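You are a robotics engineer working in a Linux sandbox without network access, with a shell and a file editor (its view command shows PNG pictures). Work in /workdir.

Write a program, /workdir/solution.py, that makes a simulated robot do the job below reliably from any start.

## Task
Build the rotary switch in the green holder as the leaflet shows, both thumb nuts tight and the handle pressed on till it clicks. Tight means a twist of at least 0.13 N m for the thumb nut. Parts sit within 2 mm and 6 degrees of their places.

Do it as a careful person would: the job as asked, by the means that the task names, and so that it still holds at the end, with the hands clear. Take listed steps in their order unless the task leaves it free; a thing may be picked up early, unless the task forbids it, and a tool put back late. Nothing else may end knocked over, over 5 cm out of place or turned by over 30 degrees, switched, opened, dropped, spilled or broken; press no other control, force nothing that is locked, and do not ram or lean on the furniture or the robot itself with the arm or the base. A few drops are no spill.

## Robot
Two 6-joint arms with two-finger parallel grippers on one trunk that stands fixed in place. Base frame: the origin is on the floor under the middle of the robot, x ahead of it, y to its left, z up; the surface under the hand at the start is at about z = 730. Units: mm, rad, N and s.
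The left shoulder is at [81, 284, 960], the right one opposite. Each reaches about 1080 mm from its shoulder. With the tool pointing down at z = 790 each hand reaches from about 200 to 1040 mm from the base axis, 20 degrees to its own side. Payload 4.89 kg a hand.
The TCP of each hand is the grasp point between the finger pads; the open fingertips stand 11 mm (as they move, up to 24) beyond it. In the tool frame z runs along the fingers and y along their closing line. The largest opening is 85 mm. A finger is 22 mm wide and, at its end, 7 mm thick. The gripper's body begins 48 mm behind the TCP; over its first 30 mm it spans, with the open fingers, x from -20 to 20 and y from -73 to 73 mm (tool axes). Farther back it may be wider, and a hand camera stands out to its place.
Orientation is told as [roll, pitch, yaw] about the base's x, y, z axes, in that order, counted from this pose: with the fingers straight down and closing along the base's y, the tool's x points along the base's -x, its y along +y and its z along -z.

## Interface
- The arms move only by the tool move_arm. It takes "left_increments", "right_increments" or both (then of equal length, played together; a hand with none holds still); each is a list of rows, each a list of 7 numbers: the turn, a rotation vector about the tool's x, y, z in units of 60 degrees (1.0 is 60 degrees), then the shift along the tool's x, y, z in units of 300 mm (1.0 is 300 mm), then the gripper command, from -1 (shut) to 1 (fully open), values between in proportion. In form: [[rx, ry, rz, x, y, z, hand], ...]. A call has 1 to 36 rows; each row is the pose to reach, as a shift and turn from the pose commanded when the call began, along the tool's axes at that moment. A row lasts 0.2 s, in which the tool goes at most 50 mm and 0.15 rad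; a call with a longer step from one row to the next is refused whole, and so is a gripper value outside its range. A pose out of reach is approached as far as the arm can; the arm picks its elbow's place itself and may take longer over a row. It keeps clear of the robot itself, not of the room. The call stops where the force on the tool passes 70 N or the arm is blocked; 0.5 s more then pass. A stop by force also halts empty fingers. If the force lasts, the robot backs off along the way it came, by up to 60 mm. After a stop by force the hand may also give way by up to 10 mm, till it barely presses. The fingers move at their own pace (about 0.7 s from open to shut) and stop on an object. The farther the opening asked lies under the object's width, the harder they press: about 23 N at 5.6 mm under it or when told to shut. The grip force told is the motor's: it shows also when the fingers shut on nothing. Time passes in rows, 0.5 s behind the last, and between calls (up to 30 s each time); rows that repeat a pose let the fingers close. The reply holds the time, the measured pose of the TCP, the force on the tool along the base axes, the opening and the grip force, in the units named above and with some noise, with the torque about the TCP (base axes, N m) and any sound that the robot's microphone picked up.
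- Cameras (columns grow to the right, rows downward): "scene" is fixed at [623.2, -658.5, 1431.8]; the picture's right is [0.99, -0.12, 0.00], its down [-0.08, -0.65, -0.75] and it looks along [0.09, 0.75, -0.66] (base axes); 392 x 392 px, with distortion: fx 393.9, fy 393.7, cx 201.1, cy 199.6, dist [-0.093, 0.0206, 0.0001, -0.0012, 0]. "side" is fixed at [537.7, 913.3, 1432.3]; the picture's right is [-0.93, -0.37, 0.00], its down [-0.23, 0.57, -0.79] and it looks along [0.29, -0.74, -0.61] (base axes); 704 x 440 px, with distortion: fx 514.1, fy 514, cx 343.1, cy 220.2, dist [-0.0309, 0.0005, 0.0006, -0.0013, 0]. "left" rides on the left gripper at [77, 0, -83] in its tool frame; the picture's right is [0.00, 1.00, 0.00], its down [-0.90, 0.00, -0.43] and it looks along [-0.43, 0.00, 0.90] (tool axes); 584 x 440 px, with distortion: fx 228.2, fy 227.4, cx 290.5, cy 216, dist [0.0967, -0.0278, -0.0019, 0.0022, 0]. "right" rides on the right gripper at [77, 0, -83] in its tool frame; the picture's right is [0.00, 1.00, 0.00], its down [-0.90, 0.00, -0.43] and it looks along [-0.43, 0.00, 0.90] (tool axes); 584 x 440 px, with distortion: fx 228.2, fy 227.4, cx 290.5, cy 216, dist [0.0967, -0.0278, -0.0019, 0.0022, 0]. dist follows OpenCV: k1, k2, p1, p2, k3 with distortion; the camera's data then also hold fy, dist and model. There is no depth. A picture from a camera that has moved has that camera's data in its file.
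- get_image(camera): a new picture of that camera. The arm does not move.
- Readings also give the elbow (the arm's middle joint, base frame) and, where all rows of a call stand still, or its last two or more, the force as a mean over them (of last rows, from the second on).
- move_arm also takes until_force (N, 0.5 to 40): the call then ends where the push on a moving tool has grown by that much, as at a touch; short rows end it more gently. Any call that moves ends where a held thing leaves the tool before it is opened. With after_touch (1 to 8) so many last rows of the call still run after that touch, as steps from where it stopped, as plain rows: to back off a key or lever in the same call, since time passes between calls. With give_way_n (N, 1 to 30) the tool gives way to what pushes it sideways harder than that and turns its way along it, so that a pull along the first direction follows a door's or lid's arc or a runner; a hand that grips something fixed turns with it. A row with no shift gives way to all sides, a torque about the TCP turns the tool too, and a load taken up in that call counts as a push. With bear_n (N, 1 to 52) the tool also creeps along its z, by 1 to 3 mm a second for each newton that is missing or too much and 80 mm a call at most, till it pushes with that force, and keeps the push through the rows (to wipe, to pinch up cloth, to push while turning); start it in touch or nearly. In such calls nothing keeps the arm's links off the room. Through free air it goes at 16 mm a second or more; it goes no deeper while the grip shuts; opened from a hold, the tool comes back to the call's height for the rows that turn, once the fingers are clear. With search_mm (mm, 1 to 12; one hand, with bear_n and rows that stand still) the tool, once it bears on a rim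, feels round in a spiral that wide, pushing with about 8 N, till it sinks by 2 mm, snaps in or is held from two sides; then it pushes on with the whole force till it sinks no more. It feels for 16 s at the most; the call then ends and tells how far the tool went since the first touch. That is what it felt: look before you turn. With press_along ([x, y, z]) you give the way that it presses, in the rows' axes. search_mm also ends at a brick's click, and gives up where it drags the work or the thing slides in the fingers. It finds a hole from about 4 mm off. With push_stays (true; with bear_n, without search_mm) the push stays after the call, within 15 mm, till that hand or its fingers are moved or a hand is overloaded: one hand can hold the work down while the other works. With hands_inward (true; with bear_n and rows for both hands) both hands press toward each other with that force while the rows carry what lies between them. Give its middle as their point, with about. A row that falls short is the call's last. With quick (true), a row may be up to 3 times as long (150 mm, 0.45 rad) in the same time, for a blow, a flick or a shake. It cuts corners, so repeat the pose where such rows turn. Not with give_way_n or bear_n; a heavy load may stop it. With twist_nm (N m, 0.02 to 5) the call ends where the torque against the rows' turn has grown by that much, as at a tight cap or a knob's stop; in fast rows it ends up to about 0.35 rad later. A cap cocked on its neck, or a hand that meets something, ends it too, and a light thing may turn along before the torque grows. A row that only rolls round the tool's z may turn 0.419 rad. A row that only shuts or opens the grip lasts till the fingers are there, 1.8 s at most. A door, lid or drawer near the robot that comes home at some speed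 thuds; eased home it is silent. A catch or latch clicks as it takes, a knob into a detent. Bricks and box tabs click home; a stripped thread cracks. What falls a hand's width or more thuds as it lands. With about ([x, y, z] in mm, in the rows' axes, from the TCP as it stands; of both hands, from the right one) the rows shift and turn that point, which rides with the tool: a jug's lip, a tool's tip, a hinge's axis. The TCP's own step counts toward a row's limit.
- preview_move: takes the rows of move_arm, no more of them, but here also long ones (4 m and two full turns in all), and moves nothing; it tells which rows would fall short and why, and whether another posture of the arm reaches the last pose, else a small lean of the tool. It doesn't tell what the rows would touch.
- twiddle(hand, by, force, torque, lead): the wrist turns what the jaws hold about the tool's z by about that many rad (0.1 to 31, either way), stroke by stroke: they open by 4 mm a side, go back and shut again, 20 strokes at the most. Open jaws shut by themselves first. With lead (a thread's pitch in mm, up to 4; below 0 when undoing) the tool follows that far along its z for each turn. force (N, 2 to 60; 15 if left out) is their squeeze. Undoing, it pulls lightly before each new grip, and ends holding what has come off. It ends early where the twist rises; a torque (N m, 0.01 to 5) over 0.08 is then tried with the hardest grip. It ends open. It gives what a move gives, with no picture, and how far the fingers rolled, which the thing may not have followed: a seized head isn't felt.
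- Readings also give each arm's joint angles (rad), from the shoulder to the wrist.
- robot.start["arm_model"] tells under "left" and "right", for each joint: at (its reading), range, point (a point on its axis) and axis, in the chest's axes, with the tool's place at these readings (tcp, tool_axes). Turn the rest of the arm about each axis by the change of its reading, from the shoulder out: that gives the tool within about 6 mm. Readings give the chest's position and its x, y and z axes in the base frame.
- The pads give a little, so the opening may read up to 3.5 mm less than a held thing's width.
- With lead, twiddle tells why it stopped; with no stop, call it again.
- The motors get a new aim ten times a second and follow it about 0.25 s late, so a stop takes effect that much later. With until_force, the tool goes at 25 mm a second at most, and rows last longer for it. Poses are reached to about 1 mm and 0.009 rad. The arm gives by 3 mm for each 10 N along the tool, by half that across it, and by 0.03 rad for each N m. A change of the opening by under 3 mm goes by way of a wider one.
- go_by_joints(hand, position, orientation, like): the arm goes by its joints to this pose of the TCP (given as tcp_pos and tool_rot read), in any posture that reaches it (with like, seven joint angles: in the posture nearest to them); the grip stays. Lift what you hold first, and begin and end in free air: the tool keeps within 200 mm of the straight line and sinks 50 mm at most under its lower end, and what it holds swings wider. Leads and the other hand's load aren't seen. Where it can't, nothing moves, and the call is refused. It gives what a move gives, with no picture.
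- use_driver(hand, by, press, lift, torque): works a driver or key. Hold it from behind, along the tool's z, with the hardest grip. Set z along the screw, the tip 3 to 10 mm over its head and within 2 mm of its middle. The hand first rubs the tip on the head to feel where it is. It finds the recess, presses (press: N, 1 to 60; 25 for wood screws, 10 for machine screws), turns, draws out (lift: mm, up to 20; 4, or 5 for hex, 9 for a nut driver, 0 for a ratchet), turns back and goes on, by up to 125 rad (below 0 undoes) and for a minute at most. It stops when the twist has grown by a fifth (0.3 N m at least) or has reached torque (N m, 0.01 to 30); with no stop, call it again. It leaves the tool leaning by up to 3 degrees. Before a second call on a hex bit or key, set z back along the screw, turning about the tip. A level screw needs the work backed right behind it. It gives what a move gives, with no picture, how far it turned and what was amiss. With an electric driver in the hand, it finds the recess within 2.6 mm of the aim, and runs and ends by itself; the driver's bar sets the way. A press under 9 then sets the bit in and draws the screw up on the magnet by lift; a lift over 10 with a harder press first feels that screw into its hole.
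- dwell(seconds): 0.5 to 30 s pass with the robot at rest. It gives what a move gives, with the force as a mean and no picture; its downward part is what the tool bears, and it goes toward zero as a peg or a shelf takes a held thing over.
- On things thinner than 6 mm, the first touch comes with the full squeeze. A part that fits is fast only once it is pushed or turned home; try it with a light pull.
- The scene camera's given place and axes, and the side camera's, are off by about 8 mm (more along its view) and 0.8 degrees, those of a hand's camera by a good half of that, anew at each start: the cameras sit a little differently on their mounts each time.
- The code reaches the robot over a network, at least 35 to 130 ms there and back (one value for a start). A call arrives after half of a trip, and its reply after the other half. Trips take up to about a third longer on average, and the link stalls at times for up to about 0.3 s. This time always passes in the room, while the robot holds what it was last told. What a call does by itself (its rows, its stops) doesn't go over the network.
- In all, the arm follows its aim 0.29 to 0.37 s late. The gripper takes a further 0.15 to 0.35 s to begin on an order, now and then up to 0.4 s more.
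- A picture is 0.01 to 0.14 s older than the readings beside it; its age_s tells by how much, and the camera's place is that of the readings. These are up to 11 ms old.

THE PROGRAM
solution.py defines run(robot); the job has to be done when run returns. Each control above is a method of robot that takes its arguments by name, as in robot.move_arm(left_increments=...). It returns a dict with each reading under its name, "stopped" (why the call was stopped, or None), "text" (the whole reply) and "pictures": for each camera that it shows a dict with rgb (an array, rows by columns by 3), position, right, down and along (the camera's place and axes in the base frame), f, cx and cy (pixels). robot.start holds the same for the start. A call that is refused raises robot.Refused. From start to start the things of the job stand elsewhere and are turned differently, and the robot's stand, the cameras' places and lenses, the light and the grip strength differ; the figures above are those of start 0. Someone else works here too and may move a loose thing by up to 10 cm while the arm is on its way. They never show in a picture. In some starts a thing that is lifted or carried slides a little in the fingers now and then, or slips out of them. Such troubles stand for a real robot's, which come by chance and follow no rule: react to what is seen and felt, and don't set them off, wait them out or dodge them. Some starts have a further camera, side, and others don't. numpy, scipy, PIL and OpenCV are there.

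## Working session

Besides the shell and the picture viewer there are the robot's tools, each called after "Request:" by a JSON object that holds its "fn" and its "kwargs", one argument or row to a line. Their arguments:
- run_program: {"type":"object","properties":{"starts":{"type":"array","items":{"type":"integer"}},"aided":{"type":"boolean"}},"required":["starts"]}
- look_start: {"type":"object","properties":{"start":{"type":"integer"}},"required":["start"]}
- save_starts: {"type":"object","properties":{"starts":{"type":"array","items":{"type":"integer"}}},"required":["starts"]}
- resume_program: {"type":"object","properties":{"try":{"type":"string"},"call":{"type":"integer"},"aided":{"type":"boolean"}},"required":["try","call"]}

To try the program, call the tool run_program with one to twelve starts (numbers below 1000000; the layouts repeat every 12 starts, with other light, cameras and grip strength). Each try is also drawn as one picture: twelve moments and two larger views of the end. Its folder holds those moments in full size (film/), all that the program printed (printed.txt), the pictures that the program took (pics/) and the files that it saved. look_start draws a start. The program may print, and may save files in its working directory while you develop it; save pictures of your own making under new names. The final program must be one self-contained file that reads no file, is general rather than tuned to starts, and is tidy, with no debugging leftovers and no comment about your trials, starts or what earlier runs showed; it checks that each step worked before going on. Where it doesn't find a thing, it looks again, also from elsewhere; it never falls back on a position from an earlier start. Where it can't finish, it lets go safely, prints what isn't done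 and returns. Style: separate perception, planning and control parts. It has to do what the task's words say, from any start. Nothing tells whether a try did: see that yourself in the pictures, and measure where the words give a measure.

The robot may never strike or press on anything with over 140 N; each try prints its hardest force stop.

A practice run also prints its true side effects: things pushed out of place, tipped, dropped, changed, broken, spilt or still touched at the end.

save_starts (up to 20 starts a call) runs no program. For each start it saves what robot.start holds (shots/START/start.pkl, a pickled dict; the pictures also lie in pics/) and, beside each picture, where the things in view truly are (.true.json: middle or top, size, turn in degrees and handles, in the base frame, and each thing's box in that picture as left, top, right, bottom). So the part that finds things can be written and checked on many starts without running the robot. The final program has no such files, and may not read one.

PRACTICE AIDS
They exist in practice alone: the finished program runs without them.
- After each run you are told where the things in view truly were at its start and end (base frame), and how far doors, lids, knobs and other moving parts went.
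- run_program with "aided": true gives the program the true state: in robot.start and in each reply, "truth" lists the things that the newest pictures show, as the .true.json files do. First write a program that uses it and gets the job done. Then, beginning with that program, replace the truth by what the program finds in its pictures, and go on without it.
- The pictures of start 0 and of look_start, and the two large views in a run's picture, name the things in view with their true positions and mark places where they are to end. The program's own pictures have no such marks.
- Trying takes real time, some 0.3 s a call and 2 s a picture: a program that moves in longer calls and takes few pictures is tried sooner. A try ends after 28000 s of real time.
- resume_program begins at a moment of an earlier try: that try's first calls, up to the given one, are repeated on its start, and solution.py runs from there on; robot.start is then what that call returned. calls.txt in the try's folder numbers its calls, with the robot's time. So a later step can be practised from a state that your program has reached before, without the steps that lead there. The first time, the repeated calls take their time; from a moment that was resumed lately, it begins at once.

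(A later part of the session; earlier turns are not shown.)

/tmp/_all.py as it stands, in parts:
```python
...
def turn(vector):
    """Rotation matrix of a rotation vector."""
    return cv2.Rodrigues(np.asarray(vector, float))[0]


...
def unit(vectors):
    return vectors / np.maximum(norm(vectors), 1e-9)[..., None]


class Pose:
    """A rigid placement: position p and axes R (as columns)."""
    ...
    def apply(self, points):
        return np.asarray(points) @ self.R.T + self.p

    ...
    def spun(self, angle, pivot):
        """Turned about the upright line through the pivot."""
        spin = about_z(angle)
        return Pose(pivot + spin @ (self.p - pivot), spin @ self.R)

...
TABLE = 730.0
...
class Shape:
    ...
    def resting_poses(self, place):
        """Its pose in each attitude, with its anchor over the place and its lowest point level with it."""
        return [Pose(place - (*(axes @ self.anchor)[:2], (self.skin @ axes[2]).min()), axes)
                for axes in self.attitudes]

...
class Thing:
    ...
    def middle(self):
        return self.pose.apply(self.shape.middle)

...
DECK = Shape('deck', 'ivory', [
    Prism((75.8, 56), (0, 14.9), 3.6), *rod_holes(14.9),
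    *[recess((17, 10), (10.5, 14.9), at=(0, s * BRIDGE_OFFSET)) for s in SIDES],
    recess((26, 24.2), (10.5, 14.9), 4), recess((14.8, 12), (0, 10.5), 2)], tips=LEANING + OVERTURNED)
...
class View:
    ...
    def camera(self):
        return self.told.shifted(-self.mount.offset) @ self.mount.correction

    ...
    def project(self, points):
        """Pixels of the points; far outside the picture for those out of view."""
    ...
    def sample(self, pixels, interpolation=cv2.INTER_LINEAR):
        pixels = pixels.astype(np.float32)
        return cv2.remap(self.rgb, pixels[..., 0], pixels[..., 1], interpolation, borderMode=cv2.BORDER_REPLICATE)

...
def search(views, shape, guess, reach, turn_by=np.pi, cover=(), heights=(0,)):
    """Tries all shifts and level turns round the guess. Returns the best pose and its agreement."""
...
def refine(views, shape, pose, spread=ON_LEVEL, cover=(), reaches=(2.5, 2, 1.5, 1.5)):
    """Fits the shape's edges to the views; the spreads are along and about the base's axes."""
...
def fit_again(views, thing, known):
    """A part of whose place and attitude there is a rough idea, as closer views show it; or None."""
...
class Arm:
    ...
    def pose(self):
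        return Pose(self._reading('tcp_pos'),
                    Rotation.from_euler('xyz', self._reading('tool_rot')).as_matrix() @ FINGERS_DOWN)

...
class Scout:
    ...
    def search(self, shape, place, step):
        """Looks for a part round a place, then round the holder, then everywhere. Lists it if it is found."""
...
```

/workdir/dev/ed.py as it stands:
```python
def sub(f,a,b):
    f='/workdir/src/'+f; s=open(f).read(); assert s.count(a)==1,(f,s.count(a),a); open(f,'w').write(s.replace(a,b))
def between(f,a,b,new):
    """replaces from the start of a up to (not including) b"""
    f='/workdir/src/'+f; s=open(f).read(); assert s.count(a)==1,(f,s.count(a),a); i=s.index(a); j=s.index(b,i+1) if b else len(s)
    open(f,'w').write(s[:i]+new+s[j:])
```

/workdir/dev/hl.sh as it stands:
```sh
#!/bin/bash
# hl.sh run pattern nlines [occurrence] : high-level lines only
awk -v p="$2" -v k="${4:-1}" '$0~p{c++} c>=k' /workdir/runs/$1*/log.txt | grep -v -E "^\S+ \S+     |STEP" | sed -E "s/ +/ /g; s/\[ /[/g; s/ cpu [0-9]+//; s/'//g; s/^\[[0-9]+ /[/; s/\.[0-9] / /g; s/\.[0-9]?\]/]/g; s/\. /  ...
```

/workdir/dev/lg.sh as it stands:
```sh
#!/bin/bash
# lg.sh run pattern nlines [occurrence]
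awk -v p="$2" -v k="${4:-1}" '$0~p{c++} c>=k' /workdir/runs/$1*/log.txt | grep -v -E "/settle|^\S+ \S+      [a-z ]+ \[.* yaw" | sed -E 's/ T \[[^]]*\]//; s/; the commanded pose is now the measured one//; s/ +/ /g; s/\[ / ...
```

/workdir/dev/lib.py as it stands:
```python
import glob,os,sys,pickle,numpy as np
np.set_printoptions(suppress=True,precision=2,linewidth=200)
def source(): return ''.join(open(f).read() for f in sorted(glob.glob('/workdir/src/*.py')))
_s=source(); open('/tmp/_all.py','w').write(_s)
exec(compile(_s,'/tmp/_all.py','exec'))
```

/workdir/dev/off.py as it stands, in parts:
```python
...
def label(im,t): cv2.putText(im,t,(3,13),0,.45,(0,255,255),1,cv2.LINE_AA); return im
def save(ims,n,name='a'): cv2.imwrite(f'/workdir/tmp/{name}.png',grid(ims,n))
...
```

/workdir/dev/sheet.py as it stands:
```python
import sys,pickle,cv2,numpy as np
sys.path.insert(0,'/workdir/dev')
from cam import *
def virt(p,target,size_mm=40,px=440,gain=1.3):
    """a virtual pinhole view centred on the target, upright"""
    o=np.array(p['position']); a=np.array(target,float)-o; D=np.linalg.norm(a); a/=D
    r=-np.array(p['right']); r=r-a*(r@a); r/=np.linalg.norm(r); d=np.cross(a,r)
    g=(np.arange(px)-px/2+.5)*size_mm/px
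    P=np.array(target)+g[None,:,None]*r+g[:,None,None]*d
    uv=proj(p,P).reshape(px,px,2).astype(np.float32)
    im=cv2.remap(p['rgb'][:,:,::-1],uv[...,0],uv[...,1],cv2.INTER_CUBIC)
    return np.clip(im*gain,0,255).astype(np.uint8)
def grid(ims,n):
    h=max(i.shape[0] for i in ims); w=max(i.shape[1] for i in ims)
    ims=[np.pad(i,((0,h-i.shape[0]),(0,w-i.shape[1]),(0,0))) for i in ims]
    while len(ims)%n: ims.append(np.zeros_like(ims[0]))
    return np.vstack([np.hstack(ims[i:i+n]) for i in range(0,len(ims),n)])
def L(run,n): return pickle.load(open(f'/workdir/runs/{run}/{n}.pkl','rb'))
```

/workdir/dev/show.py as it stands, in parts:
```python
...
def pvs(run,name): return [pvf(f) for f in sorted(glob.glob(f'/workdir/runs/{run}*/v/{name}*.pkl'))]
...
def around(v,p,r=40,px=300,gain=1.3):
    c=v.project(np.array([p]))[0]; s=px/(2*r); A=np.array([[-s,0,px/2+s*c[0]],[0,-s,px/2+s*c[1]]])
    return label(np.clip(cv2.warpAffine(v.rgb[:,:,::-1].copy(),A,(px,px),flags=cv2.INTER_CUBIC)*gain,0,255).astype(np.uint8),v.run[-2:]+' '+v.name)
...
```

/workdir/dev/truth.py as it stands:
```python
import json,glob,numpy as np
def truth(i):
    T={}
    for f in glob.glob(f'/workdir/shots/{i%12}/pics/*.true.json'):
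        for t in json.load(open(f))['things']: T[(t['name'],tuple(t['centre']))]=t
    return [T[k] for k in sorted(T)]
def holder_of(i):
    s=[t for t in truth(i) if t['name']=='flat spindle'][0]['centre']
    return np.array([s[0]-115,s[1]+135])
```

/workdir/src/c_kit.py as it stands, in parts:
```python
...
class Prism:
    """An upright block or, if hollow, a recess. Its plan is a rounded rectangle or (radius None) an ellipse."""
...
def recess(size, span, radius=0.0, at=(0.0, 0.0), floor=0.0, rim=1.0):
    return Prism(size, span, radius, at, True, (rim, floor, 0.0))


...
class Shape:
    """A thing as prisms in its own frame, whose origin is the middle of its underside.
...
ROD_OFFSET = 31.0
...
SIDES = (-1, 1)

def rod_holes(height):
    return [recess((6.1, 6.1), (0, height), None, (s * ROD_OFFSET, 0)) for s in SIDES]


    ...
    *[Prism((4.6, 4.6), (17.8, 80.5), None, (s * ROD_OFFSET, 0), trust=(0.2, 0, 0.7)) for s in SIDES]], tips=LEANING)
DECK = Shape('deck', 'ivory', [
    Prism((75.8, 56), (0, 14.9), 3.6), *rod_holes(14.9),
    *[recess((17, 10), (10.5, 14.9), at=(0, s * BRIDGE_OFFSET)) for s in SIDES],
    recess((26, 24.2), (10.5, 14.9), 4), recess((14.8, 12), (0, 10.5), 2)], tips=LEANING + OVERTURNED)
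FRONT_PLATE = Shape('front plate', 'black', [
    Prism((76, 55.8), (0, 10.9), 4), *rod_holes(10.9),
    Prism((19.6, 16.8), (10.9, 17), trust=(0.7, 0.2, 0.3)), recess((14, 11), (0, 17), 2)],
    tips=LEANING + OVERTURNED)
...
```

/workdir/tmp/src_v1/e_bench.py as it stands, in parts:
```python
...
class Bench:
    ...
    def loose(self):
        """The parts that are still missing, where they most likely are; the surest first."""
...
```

```bash
cd /workdir/dev; ./hl.sh 020_start2002 SLIP 60 2 | cut -c1-170
```

```text
[656] SLIP bridge [938 -237 776 ] yaw 59 tilt 0 sc 1.00 from seat [79.41 -192.35 2.22]
[659] TROUBLE dev slip of bridge
[659] RECOVER
[662] SEARCH bridge [943 -240 801]
[684] FALLEN 20 [bridge [940 -235 735] yaw 57 tilt 0 sc 0.72, bridge [862 -52 776 ] yaw 90 tilt 180 sc 0.47, bridge [712 -18 743] yaw 84 tilt 180 sc 0.45]
[739] EXAMINE bridge [940 -235 735] yaw 57 tilt 0 sc 0.72 -> None
[766] EXAMINE bridge [925 -189 751] yaw 90 tilt 90 sc 0.44 -> bridge [932 -188 734] yaw -103 tilt 90 sc 0.31
[803] EXAMINE bridge [926 -172 751] yaw 90 tilt 90 sc 0.44 -> bridge [931 -168 735] yaw 88 tilt 0 sc 0.32
[835] FALLEN 24 [bridge [984 -122 735] yaw 41 tilt 0 sc 0.73, bridge [858 -45 772] yaw 91 tilt 90 sc 0.69, bridge [822 -45 771] yaw -90 tilt 90 sc 0.61]
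[886] EXAMINE bridge [984 -122 735] yaw 41 tilt 0 sc 0.73 -> bridge [985 -122 735] yaw -140 tilt 0 sc 0.72
[886] TAKE bridge [599 -147 735] yaw 4 tilt 0 sc 0.63 right w 16 open 38 lean [-0 0] cost 0.3
[895] SEEN (bridge, [-0 0 -0 ] [0 -0 -0.77], 0.65)
[924] PLACED bridge [0.74 -0.03 -0.31] [0 0.05 0.32] 0.56
[924] TAKE bridge [698 -306 735] yaw 60 tilt 0 sc 0.63 right w 16 open 38 lean [-0 0] cost 0.1
[934] SEEN (bridge, [-0.23 0.23 0 ] [0 -0 -0.24], 0.66)
[963] PLACED bridge [-0.82 -0.09 0.45] [1.87 0.12 0.29] 0.58
[963] TAKE deck [727 -17 737] yaw 85 tilt 0 sc 0.71 right w 56 open 78 lean [-0 0] cost 0.2
[969] SEEN (deck, [0.23 0 -0 ] [-0 -0 -0.07], 0.72)
[981] SLIP deck [760 -22 809] yaw 86 tilt 0 sc 1.00 from seat [-79 22.58 28 ]
[984] TROUBLE dev slip of deck
[984] RECOVER
[987] SEARCH deck [760 -22 831]
[1006] FALLEN 3 [deck [758 -22 737] yaw 87 tilt 180 sc 0.74, deck [757 -36 737] yaw 87 tilt 180 sc 0.31, deck [769 -8 737] yaw 177 tilt 180 sc 0.31]
[1040] EXAMINE deck [758 -22 737] yaw 87 tilt 180 sc 0.74 -> deck [758 -22 737] yaw 87 tilt 180 sc 0.70
[1040] TAKE deck [758 -22 737] yaw 87 tilt 180 sc 0.70 right w 75 open 85 lean [0 -0.04] cost 20.3
[1072] PUT [710 -17 758 ] yaw 180 tilt 88 False
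[1108] EXAMINE deck [710 -25 758] yaw 180 tilt 88 sc 1.00 -> deck [710 -27 758 ] yaw 180 tilt 90 sc 0.59
[1108] TAKE deck [710 -27 758 ] yaw 180 tilt 90 sc 0.59 left w 75 open 85 lean [-0 -0] cost 3.0
[1142] PUT [710 -25 730] yaw 90 tilt 2 False
[1174] EXAMINE deck [710 -25 738] yaw 90 tilt 2 sc 1.00 -> deck [709 -28 737] yaw 90 tilt 180 sc 0.71
[1174] TAKE deck [709 -28 737] yaw 90 tilt 180 sc 0.71 left w 75 open 85 lean [0 0 ] cost 20.3
[1196] PUT [710 -17 758 ] yaw 180 tilt 88 False
[1234] EXAMINE deck [710 -25 758] yaw 180 tilt 88 sc 1.00 -> deck [709 -26 758 ] yaw 180 tilt 90 sc 0.62
[1234] TAKE deck [709 -26 758 ] yaw 180 tilt 90 sc 0.62 left w 75 open 85 lean [-0.01 -0 ] cost 2.4
[1263] PUT [710 -25 730] yaw 90 tilt 2 False
[1295] EXAMINE deck [710 -25 738] yaw 90 tilt 2 sc 1.00 -> deck [710 -23 737] yaw 90 tilt 180 sc 0.72
[1295] TAKE deck [710 -23 737] yaw 90 tilt 180 sc 0.72 left w 75 open 85 lean [0 -0 ] cost 20.3
[1320] PUT [710 -17 758 ] yaw 180 tilt 88 False
[1358] EXAMINE deck [710 -25 758] yaw 180 tilt 88 sc 1.00 -> deck [710 -28 758 ] yaw 180 tilt 90 sc 0.62
[1358] TAKE deck [710 -28 758 ] yaw 180 tilt 90 sc 0.62 left w 75 open 85 lean [-0.01 -0 ] cost 2.4
[1391] PUT [710 -25 730] yaw 90 tilt 2 False
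[1423] EXAMINE deck [710 -25 738] yaw 90 tilt 2 sc 1.00 -> deck [711 -25 737] yaw 90 tilt 180 sc 0.72
[1423] TAKE deck [711 -25 737] yaw 90 tilt 180 sc 0.72 left w 75 open 85 lean [0 -0 ] cost 20.3
[1445] PUT [710 -17 758 ] yaw 180 tilt 88 False
[1483] EXAMINE deck [710 -25 758] yaw 180 tilt 88 sc 1.00 -> deck [707 -26 758 ] yaw -180 tilt 90 sc 0.62
[1483] TAKE deck [707 -26 758 ] yaw -180 tilt 90 sc 0.62 left w 75 open 85 lean [0 -0] cost 2.3
[1511] PUT [710 -25 730] yaw 90 tilt 2 False
[1543] EXAMINE deck [710 -25 738] yaw 90 tilt 2 sc 1.00 -> deck [711 -24 737] yaw 90 tilt 180 sc 0.73
[1543] TAKE deck [711 -24 737] yaw 90 tilt 180 sc 0.73 left w 75 open 85 lean [0 -0 ] cost 20.3
[1565] PUT [710 -17 758 ] yaw 180 tilt 88 False
[1604] EXAMINE deck [710 -25 758] yaw 180 tilt 88 sc 1.00 -> deck [709 -25 758 ] yaw 180 tilt 90 sc 0.63
[1604] TAKE deck [709 -25 758 ] yaw 180 tilt 90 sc 0.63 left w 75 open 85 lean [-0 -0] cost 2.3
[1636] PUT [710 -25 730] yaw 90 tilt 2 False
[1668] EXAMINE deck [710 -25 738] yaw 90 tilt 2 sc 1.00 -> deck [710 -25 737] yaw 90 tilt 180 sc 0.73
[1668] TAKE deck [710 -25 737] yaw 90 tilt 180 sc 0.73 left w 75 open 85 lean [0 0 ] cost 20.3
[1692] PUT [710 -17 758 ] yaw 180 tilt 88 False
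[1731] EXAMINE deck [710 -25 758] yaw 180 tilt 88 sc 1.00 -> deck [709 -28 758 ] yaw 180 tilt 90 sc 0.63
[1731] TAKE deck [709 -28 758 ] yaw 180 tilt 90 sc 0.63 left w 75 open 85 lean [-0 -0] cost 2.3
[1760] PUT [710 -25 730] yaw 90 tilt 2 False
[1792] EXAMINE deck [710 -25 738] yaw 90 tilt 2 sc 1.00 -> deck [709 -22 737] yaw 90 tilt 180 sc 0.72
```

```bash
cd /workdir/dev; ./hl.sh 020_start3006 SLIP 32 | cut -c1-170; echo; ./hl.sh 020_start2005 SLIP 12 | cut -c1-230; echo; ./hl.sh 020_start3003 SLIP 40 | grep -v -E "SEEN|PLACED" | cut -c1-200
```

```text
[283] SLIP deck [622 191 762] yaw -85 tilt 0 sc 1.00 from seat [-17.56 136.67 -2 ]
[286] TROUBLE dev slip of deck
[286] RECOVER
[288] SEARCH deck [622 191 783 ]
[303] FALLEN 3 [deck [622 191 740] yaw 97 tilt 5 sc 0.69, deck [626 162 737] yaw 97 tilt 180 sc 0.32, deck [620 215 737] yaw 97 tilt 180 sc 0.27]
[338] EXAMINE deck [622 191 740] yaw 97 tilt 5 sc 0.69 -> deck [622 191 740] yaw 97 tilt 175 sc 0.62
[338] TAKE deck [622 191 740] yaw 97 tilt 175 sc 0.62 left w 75 open 85 lean [0 0.08] cost 20.0
[372] PUT [570 327 757] yaw 0 tilt 83 False
[372] TROUBLE the deck left the fingers
[378] RECOVER
[381] SEARCH deck [587 268 813]
[397] FALLEN 2 [deck [661 305 737] yaw 69 tilt 180 sc 0.76, deck [671 332 737] yaw 69 tilt 180 sc 0.32]
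[428] EXAMINE deck [661 305 737] yaw 69 tilt 180 sc 0.76 -> deck [661 305 737] yaw 69 tilt 180 sc 0.72
[428] TAKE deck [661 305 737] yaw 69 tilt 180 sc 0.72 left w 75 open 85 lean [0.75 -0.29] cost 20.8
[446] PUT [570 327 758 ] yaw 0 tilt 88 False
[482] EXAMINE deck [570 334 758] yaw 0 tilt 88 sc 1.00 -> deck [569 334 758 ] yaw 0 tilt 90 sc 0.61
[482] TAKE deck [569 334 758 ] yaw 0 tilt 90 sc 0.61 left w 75 open 85 lean [-0.01 0 ] cost 2.3
[511] PUT [570 334 730] yaw -180 tilt 2 False
[550] EXAMINE deck [570 334 738] yaw -180 tilt 2 sc 1.00 -> deck [571 335 737] yaw 180 tilt 180 sc 0.70
[550] TAKE deck [571 335 737] yaw 180 tilt 180 sc 0.70 left w 56 open 78 lean [-0 0 ] cost 20.2
[576] PUT [570 327 767] yaw 90 tilt 88 False
[612] EXAMINE deck [570 334 768] yaw 90 tilt 88 sc 1.00 -> deck [567 334 767] yaw 99 tilt 90 sc 0.61
[612] TAKE deck [567 334 767] yaw 99 tilt 90 sc 0.61 left w 56 open 78 lean [-0.01 0 ] cost 2.3
[640] PUT [570 334 731] yaw 90 tilt 2 False
[679] EXAMINE deck [570 334 738] yaw 90 tilt 2 sc 1.00 -> deck [571 336 737] yaw -90 tilt 180 sc 0.70
[679] TAKE deck [571 336 737] yaw -90 tilt 180 sc 0.70 left w 75 open 85 lean [-0 0.01] cost 20.2
[701] PUT [570 327 758 ] yaw 0 tilt 88 False
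[737] EXAMINE deck [570 334 758] yaw 0 tilt 88 sc 1.00 -> deck [568 335 758 ] yaw -0 tilt 90 sc 0.62
[737] TAKE deck [568 335 758 ] yaw -0 tilt 90 sc 0.62 left w 75 open 85 lean [0 0] cost 2.3
[762] PUT [570 334 730] yaw -180 tilt 2 False
[801] EXAMINE deck [570 334 738] yaw -180 tilt 2 sc 1.00 -> deck [568 332 737] yaw 180 tilt 180 sc 0.71
[801] TAKE deck [568 332 737] yaw 180 tilt 180 sc 0.71 left w 56 open 78 lean [-0 0 ] cost 20.2

[276] SLIP spindle [828 10 811] yaw -90 tilt 0 sc 1.00 from seat [37 -43.98 23 ]
[279] TROUBLE dev slip of spindle
[279] RECOVER
[282] SEARCH spindle [827 10 859]
[299] FALLEN 0 []
[341] FALLEN 0 []
[444] FALLEN 1 [spindle [713 -199 733] yaw 101 tilt 90 sc 0.11]
[444] SEARCH spindle [790.33 54 730 ]
[494] FALLEN 0 []
[536] FALLEN 0 []
[625] FALLEN 0 []
[625] SEARCH spindle [790.33 54 730 ]

[312] SLIP deck [795 172 856] yaw -84 tilt 0 sc 1.00 from seat [5.38 17.65 91 ]
[314] TROUBLE dev slip of deck
[314] RECOVER
[317] SEARCH deck [795 172 878]
[333] FALLEN 2 [deck [849 254 737] yaw 119 tilt 180 sc 0.55, deck [843 264 737] yaw 119 tilt 180 sc 0.31]
[366] EXAMINE deck [849 254 737] yaw 119 tilt 180 sc 0.55 -> deck [849 253 746] yaw 119 tilt 20 sc 0.43
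[400] EXAMINE deck [843 264 737] yaw 119 tilt 180 sc 0.31 -> deck [849 253 746] yaw 119 tilt 20 sc 0.43
[429] FALLEN 2 [deck [849 254 737] yaw 119 tilt 180 sc 0.51, deck [872 109 737] yaw 105 tilt 180 sc 0.23]
[462] EXAMINE deck [789 155 750] yaw 90 tilt 0 sc 0.31 -> None
[548] FALLEN 8 [deck [849 253 746] yaw 120 tilt 20 sc 0.43, deck [786 538 758 ] yaw 180 tilt 90 sc 0.42, deck [702 539 758 ] yaw 180 tilt 90 sc 0.42]
[606] EXAMINE deck [849 253 746] yaw 120 tilt 20 sc 0.43 -> deck [849 253 746] yaw 119 tilt 20 sc 0.43
[640] EXAMINE deck [786 538 758 ] yaw 180 tilt 90 sc 0.42 -> deck [774 539 758 ] yaw 180 tilt 90 sc 0.16
[668] EXAMINE deck [702 539 758 ] yaw 180 tilt 90 sc 0.42 -> deck [711 540 758 ] yaw -178 tilt 90 sc 0.14
[668] TAKE deck [849 253 746] yaw 119 tilt 20 sc 0.43 left w 75 open 85 lean [0 -0] cost 1.4
[690] PUT [540 214 730 ] yaw 90 tilt 0 False
[724] EXAMINE deck [540 214 737] yaw 90 tilt 0 sc 1.00 -> deck [540 215 737] yaw 90 tilt 180 sc 0.63
[724] TAKE deck [540 215 737] yaw 90 tilt 180 sc 0.63 left w 75 open 85 lean [-0 0 ] cost 20.2
[744] PUT [540 207 758 ] yaw 180 tilt 88 False
[782] EXAMINE deck [540 214 758] yaw 180 tilt 88 sc 1.00 -> deck [537 214 758 ] yaw 180 tilt 90 sc 0.57
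[782] TAKE deck [537 214 758 ] yaw 180 tilt 90 sc 0.57 left w 75 open 85 lean [-0 -0] cost 2.3
[804] PUT [540 214 730] yaw 90 tilt 2 False
[838] EXAMINE deck [540 214 738] yaw 90 tilt 2 sc 1.00 -> deck [540 216 737] yaw 90 tilt 0 sc 0.66
[838] TAKE deck [755 337 737] yaw 31 tilt 0 sc 0.71 left w 56 open 78 lean [0 -0] cost 0.1
[874] TAKE red cam [928 233 735] yaw -41 tilt 0 sc 0.73 left w 17 open 39 lean [0 -0] cost 0.1
[912] TAKE bridge [759 62 735] yaw -82 tilt 0 sc 0.72 left w 16 open 24 lean [0 0] cost 6.0
[972] EXAMINE bridge [809 156 773] yaw -90 tilt 0 sc 1.00 -> bridge [809 155 774] yaw -90 tilt 0 sc 0.59
[972] TAKE bridge [811 -46 735] yaw 23 tilt 0 sc 0.67 left w 16 open 38 lean [0 -0] cost 0.2
[1023] TAKE deck [655 133 737] yaw 142 tilt 0 sc 0.70 left w 56 open 78 lean [0 -0] cost 0.1
[1056] TAKE yellow cam [881 -80 735] yaw -73 tilt 0 sc 0.74 right w 19 open 41 lean [0.19 0.06] cost 4.4
```

```bash
cd /workdir/dev; ./hl.sh 020_start3003 SLIP 14 2 | cut -c1-200; echo; W=200 ./lg.sh 020_start3003 "TAKE blue" 12; echo; ./hl.sh 020_start1001 "SLIP" 60 3 | grep -v -E "SEEN|PLACED" | cut -c1-200; cat off.py
```

```text
[1137] SLIP bridge [834 148 805] yaw -55 tilt 0 sc 1.00 from seat [25.65 -6.36 16.81]
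[1140] TROUBLE dev slip of bridge
[1140] RECOVER
[1143] SEARCH bridge [840 152 830]
[1162] FALLEN 10 [bridge [772 155 794] yaw -89 tilt 90 sc 0.68, bridge [877 280 735] yaw 139 tilt 0 sc 0.67, bridge [829 143 752] yaw -57 tilt 90 sc 0.67]
[1218] EXAMINE bridge [804 155 799] yaw 90 tilt 90 sc 0.66 -> bridge [809 153 792] yaw 92 tilt 90 sc 0.25
[1254] EXAMINE bridge [772 155 794] yaw -89 tilt 90 sc 0.68 -> bridge [772 154 785 ] yaw -90 tilt 90 sc 0.51
[1292] EXAMINE bridge [829 143 752] yaw -57 tilt 90 sc 0.67 -> bridge [829 143 752] yaw -57 tilt 90 sc 0.63
[1292] TAKE bridge [829 143 752] yaw -57 tilt 90 sc 0.63 left w 15 open 21 lean [-0.17 -0.11] cost 27.3
[1319] PUT [680 159 743] yaw -0 tilt 56 False
[1357] EXAMINE bridge [680 154 736] yaw -0 tilt 56 sc 1.00 -> bridge [679 156 734] yaw 5 tilt 90 sc 0.55
[1357] TAKE bridge [679 156 734] yaw 5 tilt 90 sc 0.55 left w 15 open 38 lean [-0.06 0 ] cost 6.9
[1377] PUT [680 154 732] yaw 90 tilt 0 False
[1415] EXAMINE bridge [680 154 735] yaw 90 tilt 0 sc 1.00 -> bridge [680 154 735] yaw 89 tilt 0 sc 0.62

[561 1555] TAKE blue cam [976.1 -171. 735.4] yaw -36 tilt 0 sc 0.66 right w 20.0 open 42 lean [0.16 -0.12] cost 7.1 cpu 277
[562 1563] l park/travel 33 p [419.4 469.8 1048.2] F [-0.4 0.3 -0.7] gap 85.4 0.0 
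[563 1571] r _take/travel 30 p [894.6 -205.6 834.2] F [-0.4 0.2 -0.4] gap 42.0 0.0 
[564 1574] r _take/travel 10 p [966.9 -167.4 792.8] F [0.6 1. -1. ] gap 42.0 0.1 
[565 1574] LOOK 139_bluecam_look_at
[565 1574] SEEN ('blue cam', '[-0.28 0.49 -0. ] [-0. 0. -2.52]', 0.72)
[568 1579] r _take/feel 3 {'until_force': 6} p [973.5 -168.3 760.4] F [-0.2 -0.4 0.3] gap 42.0 0.2 
[569 1581] r grasp/set_gap 1 p [973.5 -168.2 760.4] F [0.1 0. 0.4] gap 20.0 32.0 
[570 1582] r _bring/shift 3 p [973.6 -168.3 774.8] F [0.2 -0.1 -0.4] gap 20.0 31.9 
[570 1582] TROUBLE the right hand has no clear way
[570 1582] RECOVER
[570 1582] PUT [720. -5.3 730. ] yaw 90 tilt 0 False

[644] SLIP bridge [682 -96 765] yaw -128 tilt 0 sc 1.00 from seat [-38 -101 -7.89]
[647] TROUBLE dev slip of bridge
[647] RECOVER
[650] SEARCH bridge [677 -92 790]
[665] FALLEN 11 [bridge [721 -131 734] yaw 117 tilt 90 sc 0.64, bridge [620 95 736] yaw -175 tilt 90 sc 0.61, bridge [719 4 768] yaw 90 tilt 180 sc 0.58]
[721] EXAMINE bridge [721 -131 734] yaw 117 tilt 90 sc 0.64 -> bridge [721 -131 734] yaw 116 tilt 90 sc 0.48
[750] EXAMINE bridge [719 4 768] yaw 90 tilt 180 sc 0.58 -> bridge [720 5 769] yaw -89 tilt 81 sc 0.48
[783] EXAMINE bridge [620 95 736] yaw -175 tilt 90 sc 0.61 -> None
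[807] FALLEN 18 [bridge [721 -132 734] yaw 117 tilt 90 sc 0.64, bridge [621 77 741] yaw 180 tilt 90 sc 0.58, bridge [720 4 770] yaw 91 tilt 90 sc 0.58]
[861] EXAMINE bridge [756 5 774 ] yaw 91 tilt 7 sc 0.56 -> bridge [757 5 773] yaw 90 tilt 0 sc 0.57
[861] TAKE bridge [757 5 773] yaw 90 tilt 0 sc 0.57 right w 15 open 38 lean [-0 0] cost 6.3
[894] PUT [630 -15 730 ] yaw 90 tilt 0 False
[925] EXAMINE bridge [630 -15 735] yaw 90 tilt 0 sc 1.00 -> bridge [630 -14 735] yaw 90 tilt 0 sc 0.72
[925] TAKE bridge [721 -317 735] yaw 14 tilt 0 sc 0.71 right w 16 open 38 lean [0 0] cost 0.3
[967] TAKE deck [857 356 737] yaw 32 tilt 0 sc 0.72 left w 56 open 78 lean [-0 -0] cost 0.8
[1020] TAKE yellow cam [748 -150 735] yaw 18 tilt 0 sc 0.74 left w 19 open 41 lean [0 -0] cost 0.5
[1052] TAKE bridge [725 -240 735] yaw 71 tilt 0 sc 0.69 right w 16 open 38 lean [0 -0] cost 0.8
[1099] TAKE bridge [505 -214 735] yaw 79 tilt 0 sc 0.56 right w 16 open 38 lean [0 -0] cost 0.1
[1137] TAKE deck [619 96 737] yaw 5 tilt 0 sc 0.71 right w 56 open 78 lean [-0 0] cost 0.1
[1172] TAKE blue cam [848 34 735] yaw 77 tilt 0 sc 0.71 left w 20 open 42 lean [0 0] cost 1.0
[1221] TAKE bridge [707 -427 735] yaw -80 tilt 0 sc 0.53 right w 16 open 38 lean [0 -0] cost 0.8
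[1267] TAKE bridge [630 -14 735] yaw 90 tilt 0 sc 0.72 right w 16 open 38 lean [0 -0] cost 0.1
[1303] TAKE front plate [579 378 738] yaw 101 tilt 0 sc 0.67 left w 56 open 78 lean [-0 -0] cost 1.0
[1328] SLIP front plate [587 361 767] yaw -80 tilt 0 sc 1.00 from seat [-152.18 356.22 -43 ]
[1331] TROUBLE dev slip of front plate
[1331] RECOVER
[1334] SEARCH front plate [587 360 782 ]
[1350] FALLEN 7 [front plate [587 361 738] yaw 102 tilt 0 sc 0.65, front plate [666 422 738] yaw -6 tilt 180 sc 0.22, front plate [635 457 738] yaw -2 tilt 180 sc 0.22]
[1382] EXAMINE front plate [587 361 738] yaw 102 tilt 0 sc 0.65 -> front plate [587 361 738] yaw -78 tilt 0 sc 0.66
[1382] TAKE front plate [587 361 738] yaw -78 tilt 0 sc 0.66 left w 56 open 78 lean [-0 0] cost 0.3
[1422] TAKE thumb nut [737 -99 736 ] yaw 2 tilt 0 sc 0.67 left w 17 open 39 lean [-0 -0] cost 0.1
[1431] TROUBLE the fingers met something beside the thumb nut
[1431] RECOVER
[1434] SEARCH thumb nut [738 -99 760 ]
[1452] FALLEN 1 [thumb nut [738 -99 736 ] yaw -2 tilt 0 sc 0.68]
[1483] EXAMINE thumb nut [738 -99 736 ] yaw -2 tilt 0 sc 0.68 -> thumb nut [738 -98 736 ] yaw -180 tilt 0 sc 0.54
[1505] FALLEN 3 [thumb nut [738 -99 736] yaw 92 tilt 0 sc 0.68, thumb nut [624 242 743] yaw -128 tilt 90 sc 0.36, thumb nut [635 254 742] yaw -0 tilt 0 sc 0.33]
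[1534] EXAMINE thumb nut [624 242 743] yaw -128 tilt 90 sc 0.36 -> thumb nut [611 253 738] yaw 65 tilt 90 sc 0.16
import sys; sys.path.insert(0,'/workdir/dev')
from lib import *
from truth import truth,holder_of
from sheet import grid
import time
def load(i,f=None):
    D=pickle.load(open(f or f'/workdir/data/s{i}.pkl','rb')); M={s:CameraMount() for s in ('left','right')}; V={}
    for n,p in D.items():
        side='left' if 'left' in n else 'right' if 'right' in n else p.get('side')
        V[n]=View(p,M[side],p['gap']) if side else View(p)
        V[n].side=side; V[n].raw=p
    for s in M:
        vs=[v for n,v in V.items() if v.side==s and n.startswith('cal')]
        if vs: M[s].match_readings(vs,[Pose(v.raw['tcp'],v.raw['R']) for v in vs])
    return V,M
def calibrated(i):
    V,M=load(i); C=pickle.load(open('/workdir/data/cal.pkl','rb'))[i]
    for s in M: M[s].correction=Pose(*C[s][0])
    return V,M,Pose(*C['left'][1])
def overlay(v,items,px=300,gain=1.4,cover=(),pad=1.3,dots=True):
    uv=np.concatenate([picture_edges(v,s,p,cover)[1] for s,p in items])
    if not len(uv): return np.zeros((px,px,3),np.uint8)
    c=(uv.min(0)+uv.max(0))/2; s=px/((uv.max(0)-uv.min(0)).max()*pad+4); A=np.array([[s,0,px/2-s*c[0]],[0,s,px/2-s*c[1]]])
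    im=np.clip(cv2.warpAffine(v.rgb[:,:,::-1].copy(),A,(px,px),flags=cv2.INTER_CUBIC)*gain,0,255).astype(np.uint8)
    if dots:
      for q in uv@A[:,:2].T+A[:,2]: cv2.circle(im,(int(q[0]*16),int(q[1]*16)),12,(255,0,255),-1,cv2.LINE_AA,4)
    return np.ascontiguousarray(im[::-1,::-1])
def label(im,t): cv2.putText(im,t,(3,13),0,.45,(0,255,255),1,cv2.LINE_AA); return im
def save(ims,n,name='a'): cv2.imwrite(f'/workdir/tmp/{name}.png',grid(ims,n))
SHAPES={s.name:s for s in (REAR_PLATE,DECK,RED_CAM,YELLOW_CAM,BLUE_CAM,BRIDGE,FRONT_PLATE,MARKING_PLATE,NUT,HANDLE,SPINDLE)}
def bench(i):
    D=pickle.load(open(f'/workdir/data/bench{i}.pkl','rb')); H=Pose(*D['H'])
    B=Bench(Thing(HOLDER,H),Thing(LEAFLET,Pose(D['L'],LEAFLET_AXES))); B.stand=Thing(STAND,Pose(*D['S'])); B.specks=D['specks']
    B.loose=[Thing(SPINDLE,B.stand.pose@SPINDLE_IN_STAND)]; shapes=[s.shape for s in leaflet_steps()]
    for t in [Thing(SHAPES[n],Pose(p,R),sc) for n,p,R,sc in D['sight']]:
        if sum(p.shape is t.shape for p in B.loose)<shapes.count(t.shape) and not any(overlap(t,o) for o in B.settled+B.loose): B.loose.append(t)
    return B
def kins(i):
    S=pickle.load(open(f'/workdir/shots/{i}/start.pkl','rb'))
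    return {s:Kinematics(S['arm_model'][s],np.array(S['chest position'])) for s in ('left','right')}
```

View /workdir/runs/020_start2005/film.png

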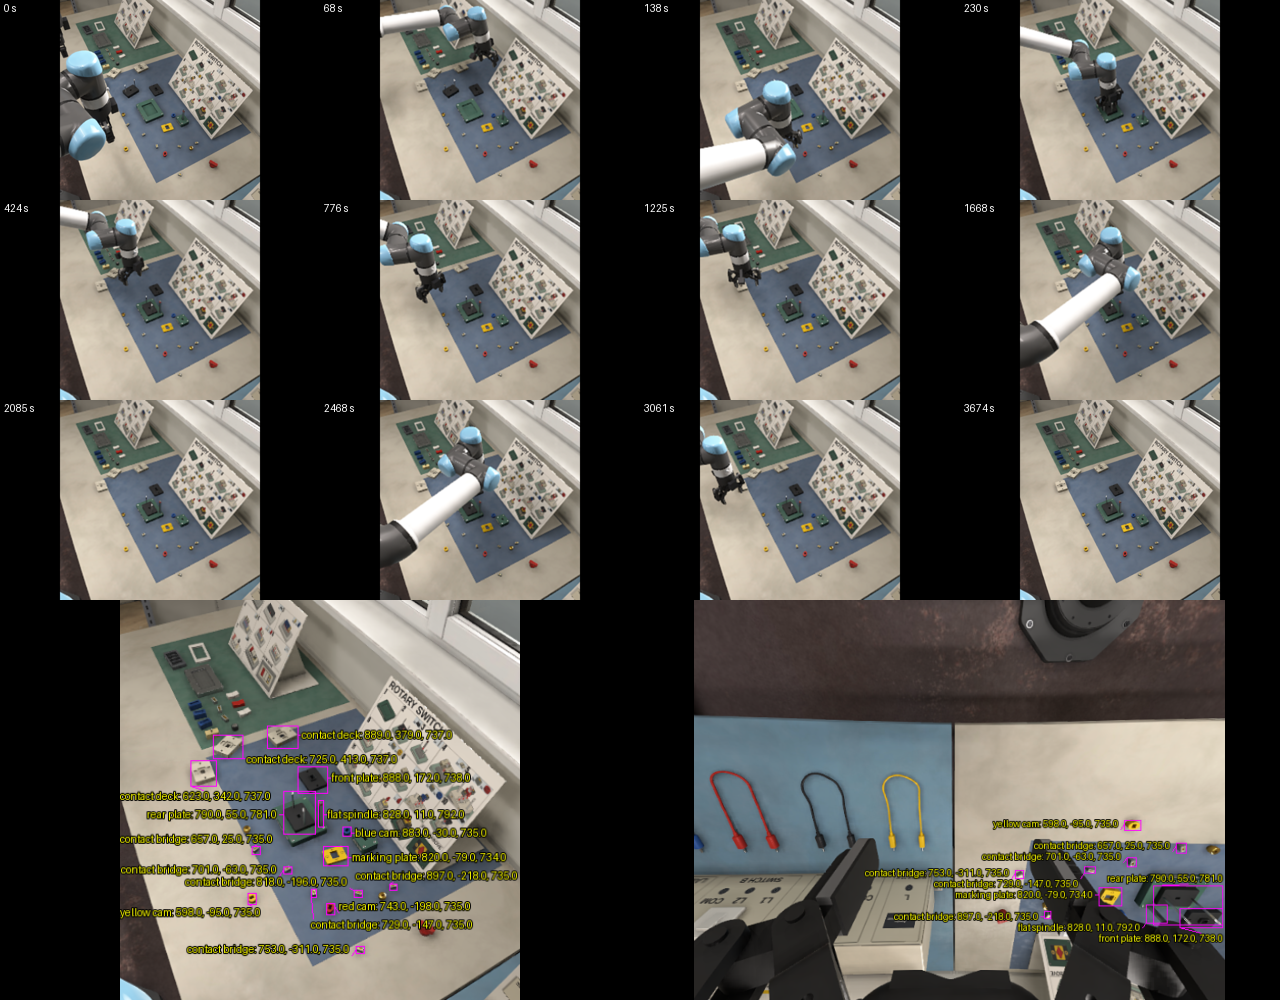

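```bash
cd /workdir/runs; grep -c -E "SEEN None" 01[5-9]_*/log.txt 020_*/log.txt | grep -v ":0"; grep -h -A3 -E "SEEN None" 01[5-9]_*/log.txt 020_*/log.txt | cut -c1-160 | head -20
cd /workdir/dev; cat lib.py | head -30; cat > t_tmp.py <<'E'
from show import *
for run,name in (('020_start1004','*deck2_examine'),('020_start2002','*deck2_examine'),('020_start3006','*deck1_examine')):
    V=pvs(run,name)
    for i in range(0,min(len(V),24),4):
        vs=V[i:i+4]; t=vs[0].loose[-1]
        if abs(t.pose.R[2,2])<.9: continue
        out=[]
        for g in DECK.resting_poses(np.array([*t.middle[:2],TABLE]))[::5]:
            p,s=search(vs,DECK,g.spun(t.pose.yaw,t.middle),8,.25); r=refine(vs,DECK,p); out.append((round(np.degrees(r.pose.tilt)),round(r.score,2)))
        print(run,vs[0].name,out)
E
python t_tmp.py
```

```text
017_start26/log.txt:2
017_start27/log.txt:1
017_start28/log.txt:1
017_start34/log.txt:1
018_start110/log.txt:1
018_start113/log.txt:1
018_start38/log.txt:1
019_start41/log.txt:4
019_start45/log.txt:1
[120 306]   SEEN None
[121 312]      l view/travel 25  p [692.6 153.3 875.5] F [ 0.5  0.7 -0.2] T [0.01 0.04 0.  ] gap 85.3 0.0 
[122 315]      l view/travel 7  p [693.3 150.5 875.8] F [-0.1 -0.3 -0.2] T [ 0.02  0.   -0.03] gap 85.3 0.0 
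[123 315]   LOOK 037_redcam_look_round
--
[433 980]   SEEN None
[433 980]  NOTE leaflet [181.5  -1.5   4.5] 0.73 stand [755.27 -80.28 730.  ] yaw 90.0
[433 980]      marking plate [539.85  66.79 730.  ] yaw 105.1 0.77 
[433 980]      handle [ 774.78 -165.95  730.  ] yaw 63.9 0.66 
--
[104 299]   SEEN None
[105 304]      l view/travel 18  p [939.1 481.1 875.6] F [0.8 0.5 0.4] T [ 0.01  0.   -0.02] gap 84.9 0.1 
[106 304]   LOOK 034_deck1_look_round
[107 310]      l view/travel 26  p [915.7 565.9 876.1] F [0.1 0.2 0.3] T [ 0.02 -0.01 -0.01] gap 84.9 0.1 
--
[556 1229]   SEEN None
[557 1233]      l view/travel 15  p [865.7 105.8 872.2] F [-0.4 -1.  -0.4] T [ 0.   -0.03  0.04] gap 84.9 0.1 
[558 1233]   LOOK 080_markingplate_look_round
[559 1239]      l view/travel 26  p [878.5 193.7 871.3] F [-0.3 -0.1  0.5] T [-0.03  0.01  0.  ] gap 84.9 0.1 
--
import glob,os,sys,pickle,numpy as np
np.set_printoptions(suppress=True,precision=2,linewidth=200)
def source(): return ''.join(open(f).read() for f in sorted(glob.glob('/workdir/src/*.py')))
_s=source(); open('/tmp/_all.py','w').write(_s)
exec(compile(_s,'/tmp/_all.py','exec'))
020_start1004 093_deck2_examine [(0, 0.67), (180, 0.67)]
020_start1004 101_deck2_examine [(0, 0.67), (180, 0.68)]
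020_start1004 109_deck2_examine [(0, 0.66), (180, 0.68)]
020_start2002 093_deck2_examine [(0, 0.65), (180, 0.68)]
020_start2002 101_deck2_examine [(0, 0.68), (180, 0.71)]
020_start2002 109_deck2_examine [(0, 0.7), (180, 0.72)]
020_start3006 036_deck1_examine [(0, 0.39), (180, 0.45)]
020_start3006 044_deck1_examine [(0, 0.68), (180, 0.72)]
020_start3006 052_deck1_examine [(0, 0.67), (180, 0.7)]
020_start3006 060_deck1_examine [(0, 0.67), (180, 0.7)]
```

```bash
cd /workdir/dev; cat > t_tmp.py <<'E'
from show import *
ims=[]
V=pvs('020_start1004','*deck2_examine')
for i in range(0,12,4):
    for v in V[i:i+4]: ims.append(around(v,v.loose[-1].middle,75,250))
V=pvs('020_start3006','*deck1_examine')
for i in range(0,8,4):
    for v in V[i:i+4]: ims.append(around(v,v.loose[-1].middle,75,250))
save(ims,4)
E
python t_tmp.py
```

```text
(no output)
```

View /workdir/tmp/a.png

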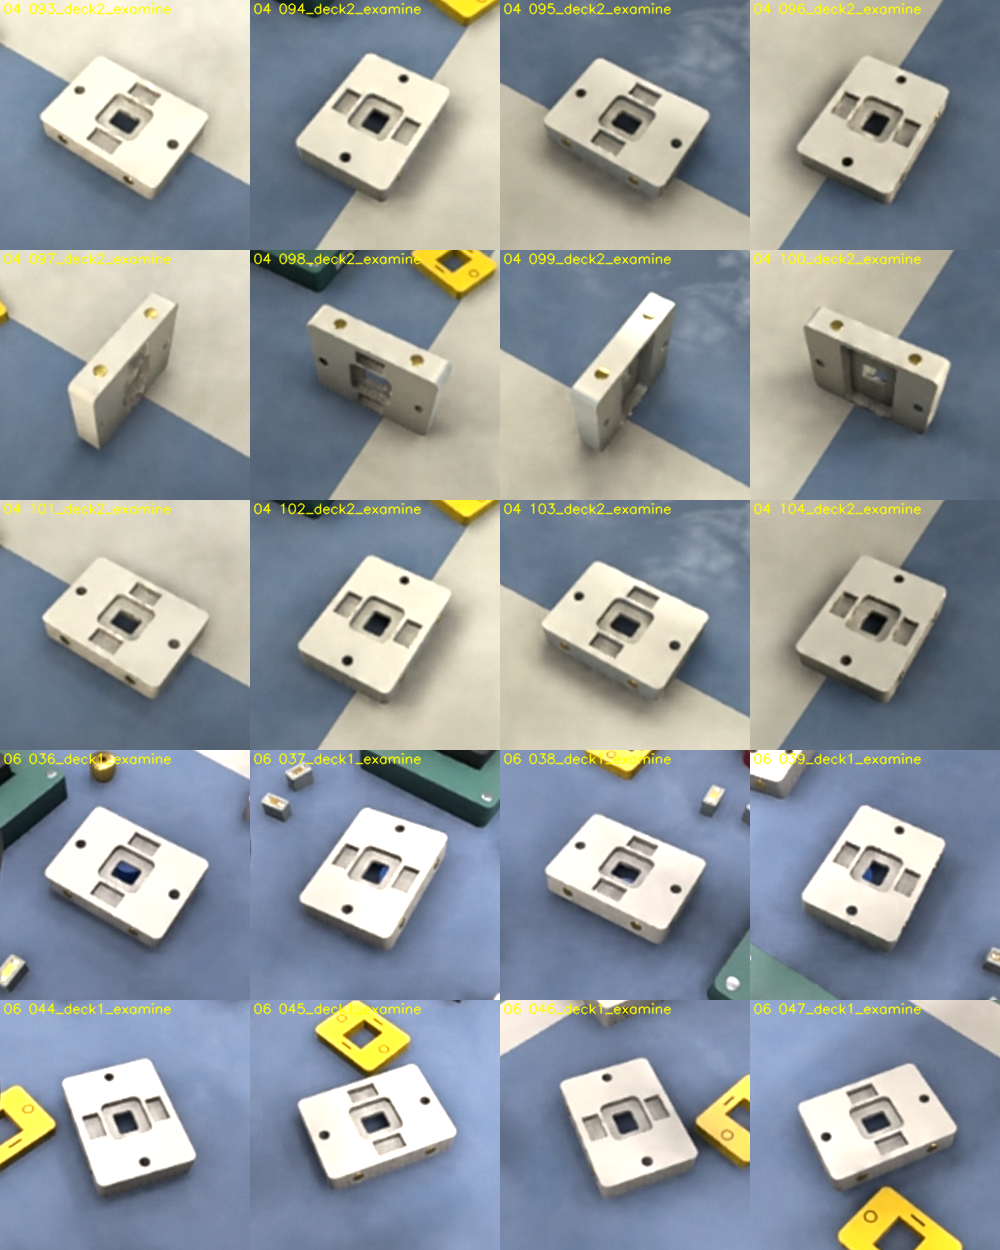

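```bash
cd /workdir/dev; cat > t_tmp.py <<'E'
from show import *
ims=[]
for run,name,i in (('020_start1004','*deck2_examine',4),('020_start2002','*deck2_examine',4),('020_start3006','*deck1_examine',12)):
    vs=pvs(run,name)[i:i+4]; t=vs[0].loose[-1]
    r=fit_again(vs,t,[]); print(r.pose.p,r.pose.R,r.score)
    for flip in (0,1):
      P=r.pose@(Pose((0,0,14.9),turn((0,np.pi,0))) if flip else Pose())
      for v in vs:
        if unit(v.camera.p-r.middle)@P.R[:,2]<-.35:
            g=np.arange(-40,40,.25); pts=P.apply(np.stack([*np.meshgrid(g,g),np.zeros((320,320))],-1))
            im=np.clip(v.sample(v.project(pts),cv2.INTER_CUBIC)[:,:,::-1]*1.6,0,255).astype(np.uint8).copy()
            for k in range(0,320,40): im[k,:6]=im[:6,k]=(0,0,255)
            ims.append(label(im,f'{run[-4:]} {flip}'))
save(ims,4)
E
python t_tmp.py
```

```text
[709.29 116.79 758.  ] [[-1. -0.  0.]
 [ 0. -0.  1.]
 [-0.  1.  0.]] 0.5880355380548105
[710.01 -34.8  758.  ] [[-1. -0.  0.]
 [ 0. -0.  1.]
 [-0.  1.  0.]] 0.5912509320168625
[571.67 335.8  744.9 ] [[-1.  0. -0.]
 [ 0.  1. -0.]
 [ 0. -0. -1.]] 0.7031936595569669
```

View /workdir/tmp/a.png

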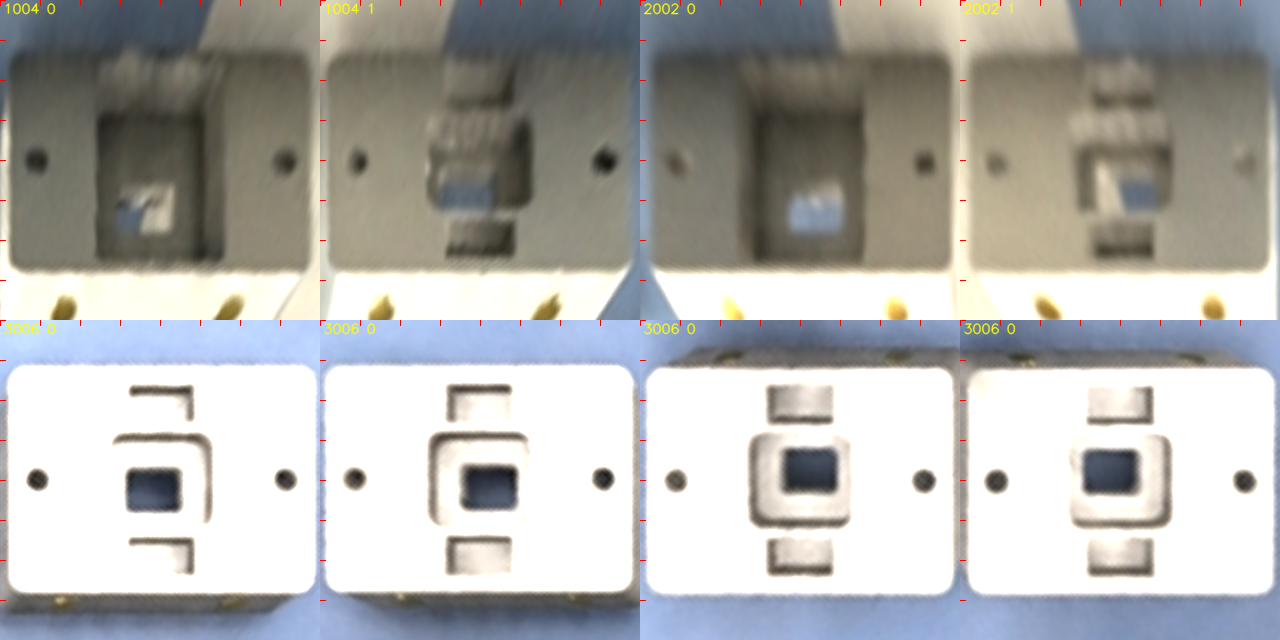

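```bash
cd /workdir/dev; python - <<'E'
from ed import *
sub('c_kit.py','''def rod_holes(height):
    return [recess((6.1, 6.1), (0, height), None, (s * ROD_OFFSET, 0)) for s in SIDES]
''','''def rod_holes(height):
    return [recess((6.1, 6.1), (0, height), None, (s * ROD_OFFSET, 0), floor=0.02) for s in SIDES]
''')
sub('c_kit.py','''DECK = Shape('deck', 'ivory', [
    Prism((75.8, 56), (0, 14.9), 3.6), *rod_holes(14.9),''','''UNDERSIDE = recess((32, 51), (0, 7), floor=0.02, rim=0.0)
DECK = Shape('deck', 'ivory', [
    Prism((75.8, 56), (0, 14.9), 3.6), *rod_holes(14.9), UNDERSIDE,''')
sub('c_kit.py','''recess((14.8, 12), (0, 10.5), 2)]''','''recess((14.8, 12), (7, 10.5), 2, floor=0.02)]''')
sub('c_kit.py','''    Prism((76, 55.8), (0, 10.9), 4), *rod_holes(10.9),''','''    Prism((76, 55.8), (0, 10.9), 4), *rod_holes(10.9), UNDERSIDE,''')
sub('c_kit.py','''recess((14, 11), (0, 17), 2)],''','''recess((14, 11), (7, 17), 2, floor=0.02)],''')
E
cat > t_tmp.py <<'E'
from show import *
for run,name in (('020_start1004','*deck2_examine'),('020_start2002','*deck2_examine'),('020_start3006','*deck1_examine')):
    V=pvs(run,name)
    for i in range(0,min(len(V),12),4):
        vs=V[i:i+4]; t=vs[0].loose[-1]; r=fit_again(vs,t,[]); print(run,vs[0].name,r.pose.p,r.pose.R[:,2],round(r.score,2))
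ims=[]
for run,name,k in (('020_start2002','*bridge1_examine',4),('020_start1001','*bridge2_examine',0),('020_start1004','*bridge2_examine',4),('020_start1001','*thumbnut1_examine',0)):
    V=pvs(run,name); print([(v.name[:3],v.loose[-1].middle.round()) for v in V[::4]])
    for v in V[k:k+4]: ims.append(around(v,v.loose[-1].middle,30,250,1.1))
save(ims,4)
E
python t_tmp.py
```

```text
020_start1004 093_deck2_examine [710.22 123.87 730.  ] [0. 0. 1.] 0.67
020_start1004 097_deck2_examine [709.27 116.82 758.  ] [0. 1. 0.] 0.53
020_start1004 101_deck2_examine [708.95 124.23 730.  ] [0. 0. 1.] 0.67
020_start2002 093_deck2_examine [758.74 -22.92 730.  ] [-0.  0.  1.] 0.65
020_start2002 097_deck2_examine [709.97 -34.78 758.  ] [0. 1. 0.] 0.54
020_start2002 101_deck2_examine [709.1  -28.56 730.  ] [0. 0. 1.] 0.68
020_start3006 036_deck1_examine [621.54 191.17 733.24] [0.09 0.03 1.  ] 0.61
020_start3006 044_deck1_examine [661.28 305.07 730.  ] [0. 0. 1.] 0.68
020_start3006 048_deck1_examine [569.72 341.72 758.  ] [ 0.01 -1.    0.  ] 0.55
[('053', array([ 867., -219.,  735.])), ('062', array([ 940., -236.,  735.])), ('066', array([ 926., -190.,  752.])), ('070', array([ 926., -172.,  751.])), ('078', array([ 985., -123.,  735.]))]
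[('065', array([ 721., -132.,  735.])), ('069', array([719.,   5., 769.])), ('073', array([621.,  96., 737.])), ('081', array([757.,   5., 774.])), ('085', array([630., -15., 735.]))]
[('061', array([821.,   4., 772.])), ('065', array([825., -15., 779.])), ('069', array([819.,   4., 769.])), ('077', array([722.,  -8., 738.])), ('081', array([645., 313., 746.])), ('085', array([609., 294., 749.]))]
[('128', array([738., -99., 736.])), ('136', array([624., 243., 744.])), ('140', array([635., 254., 742.]))]
```

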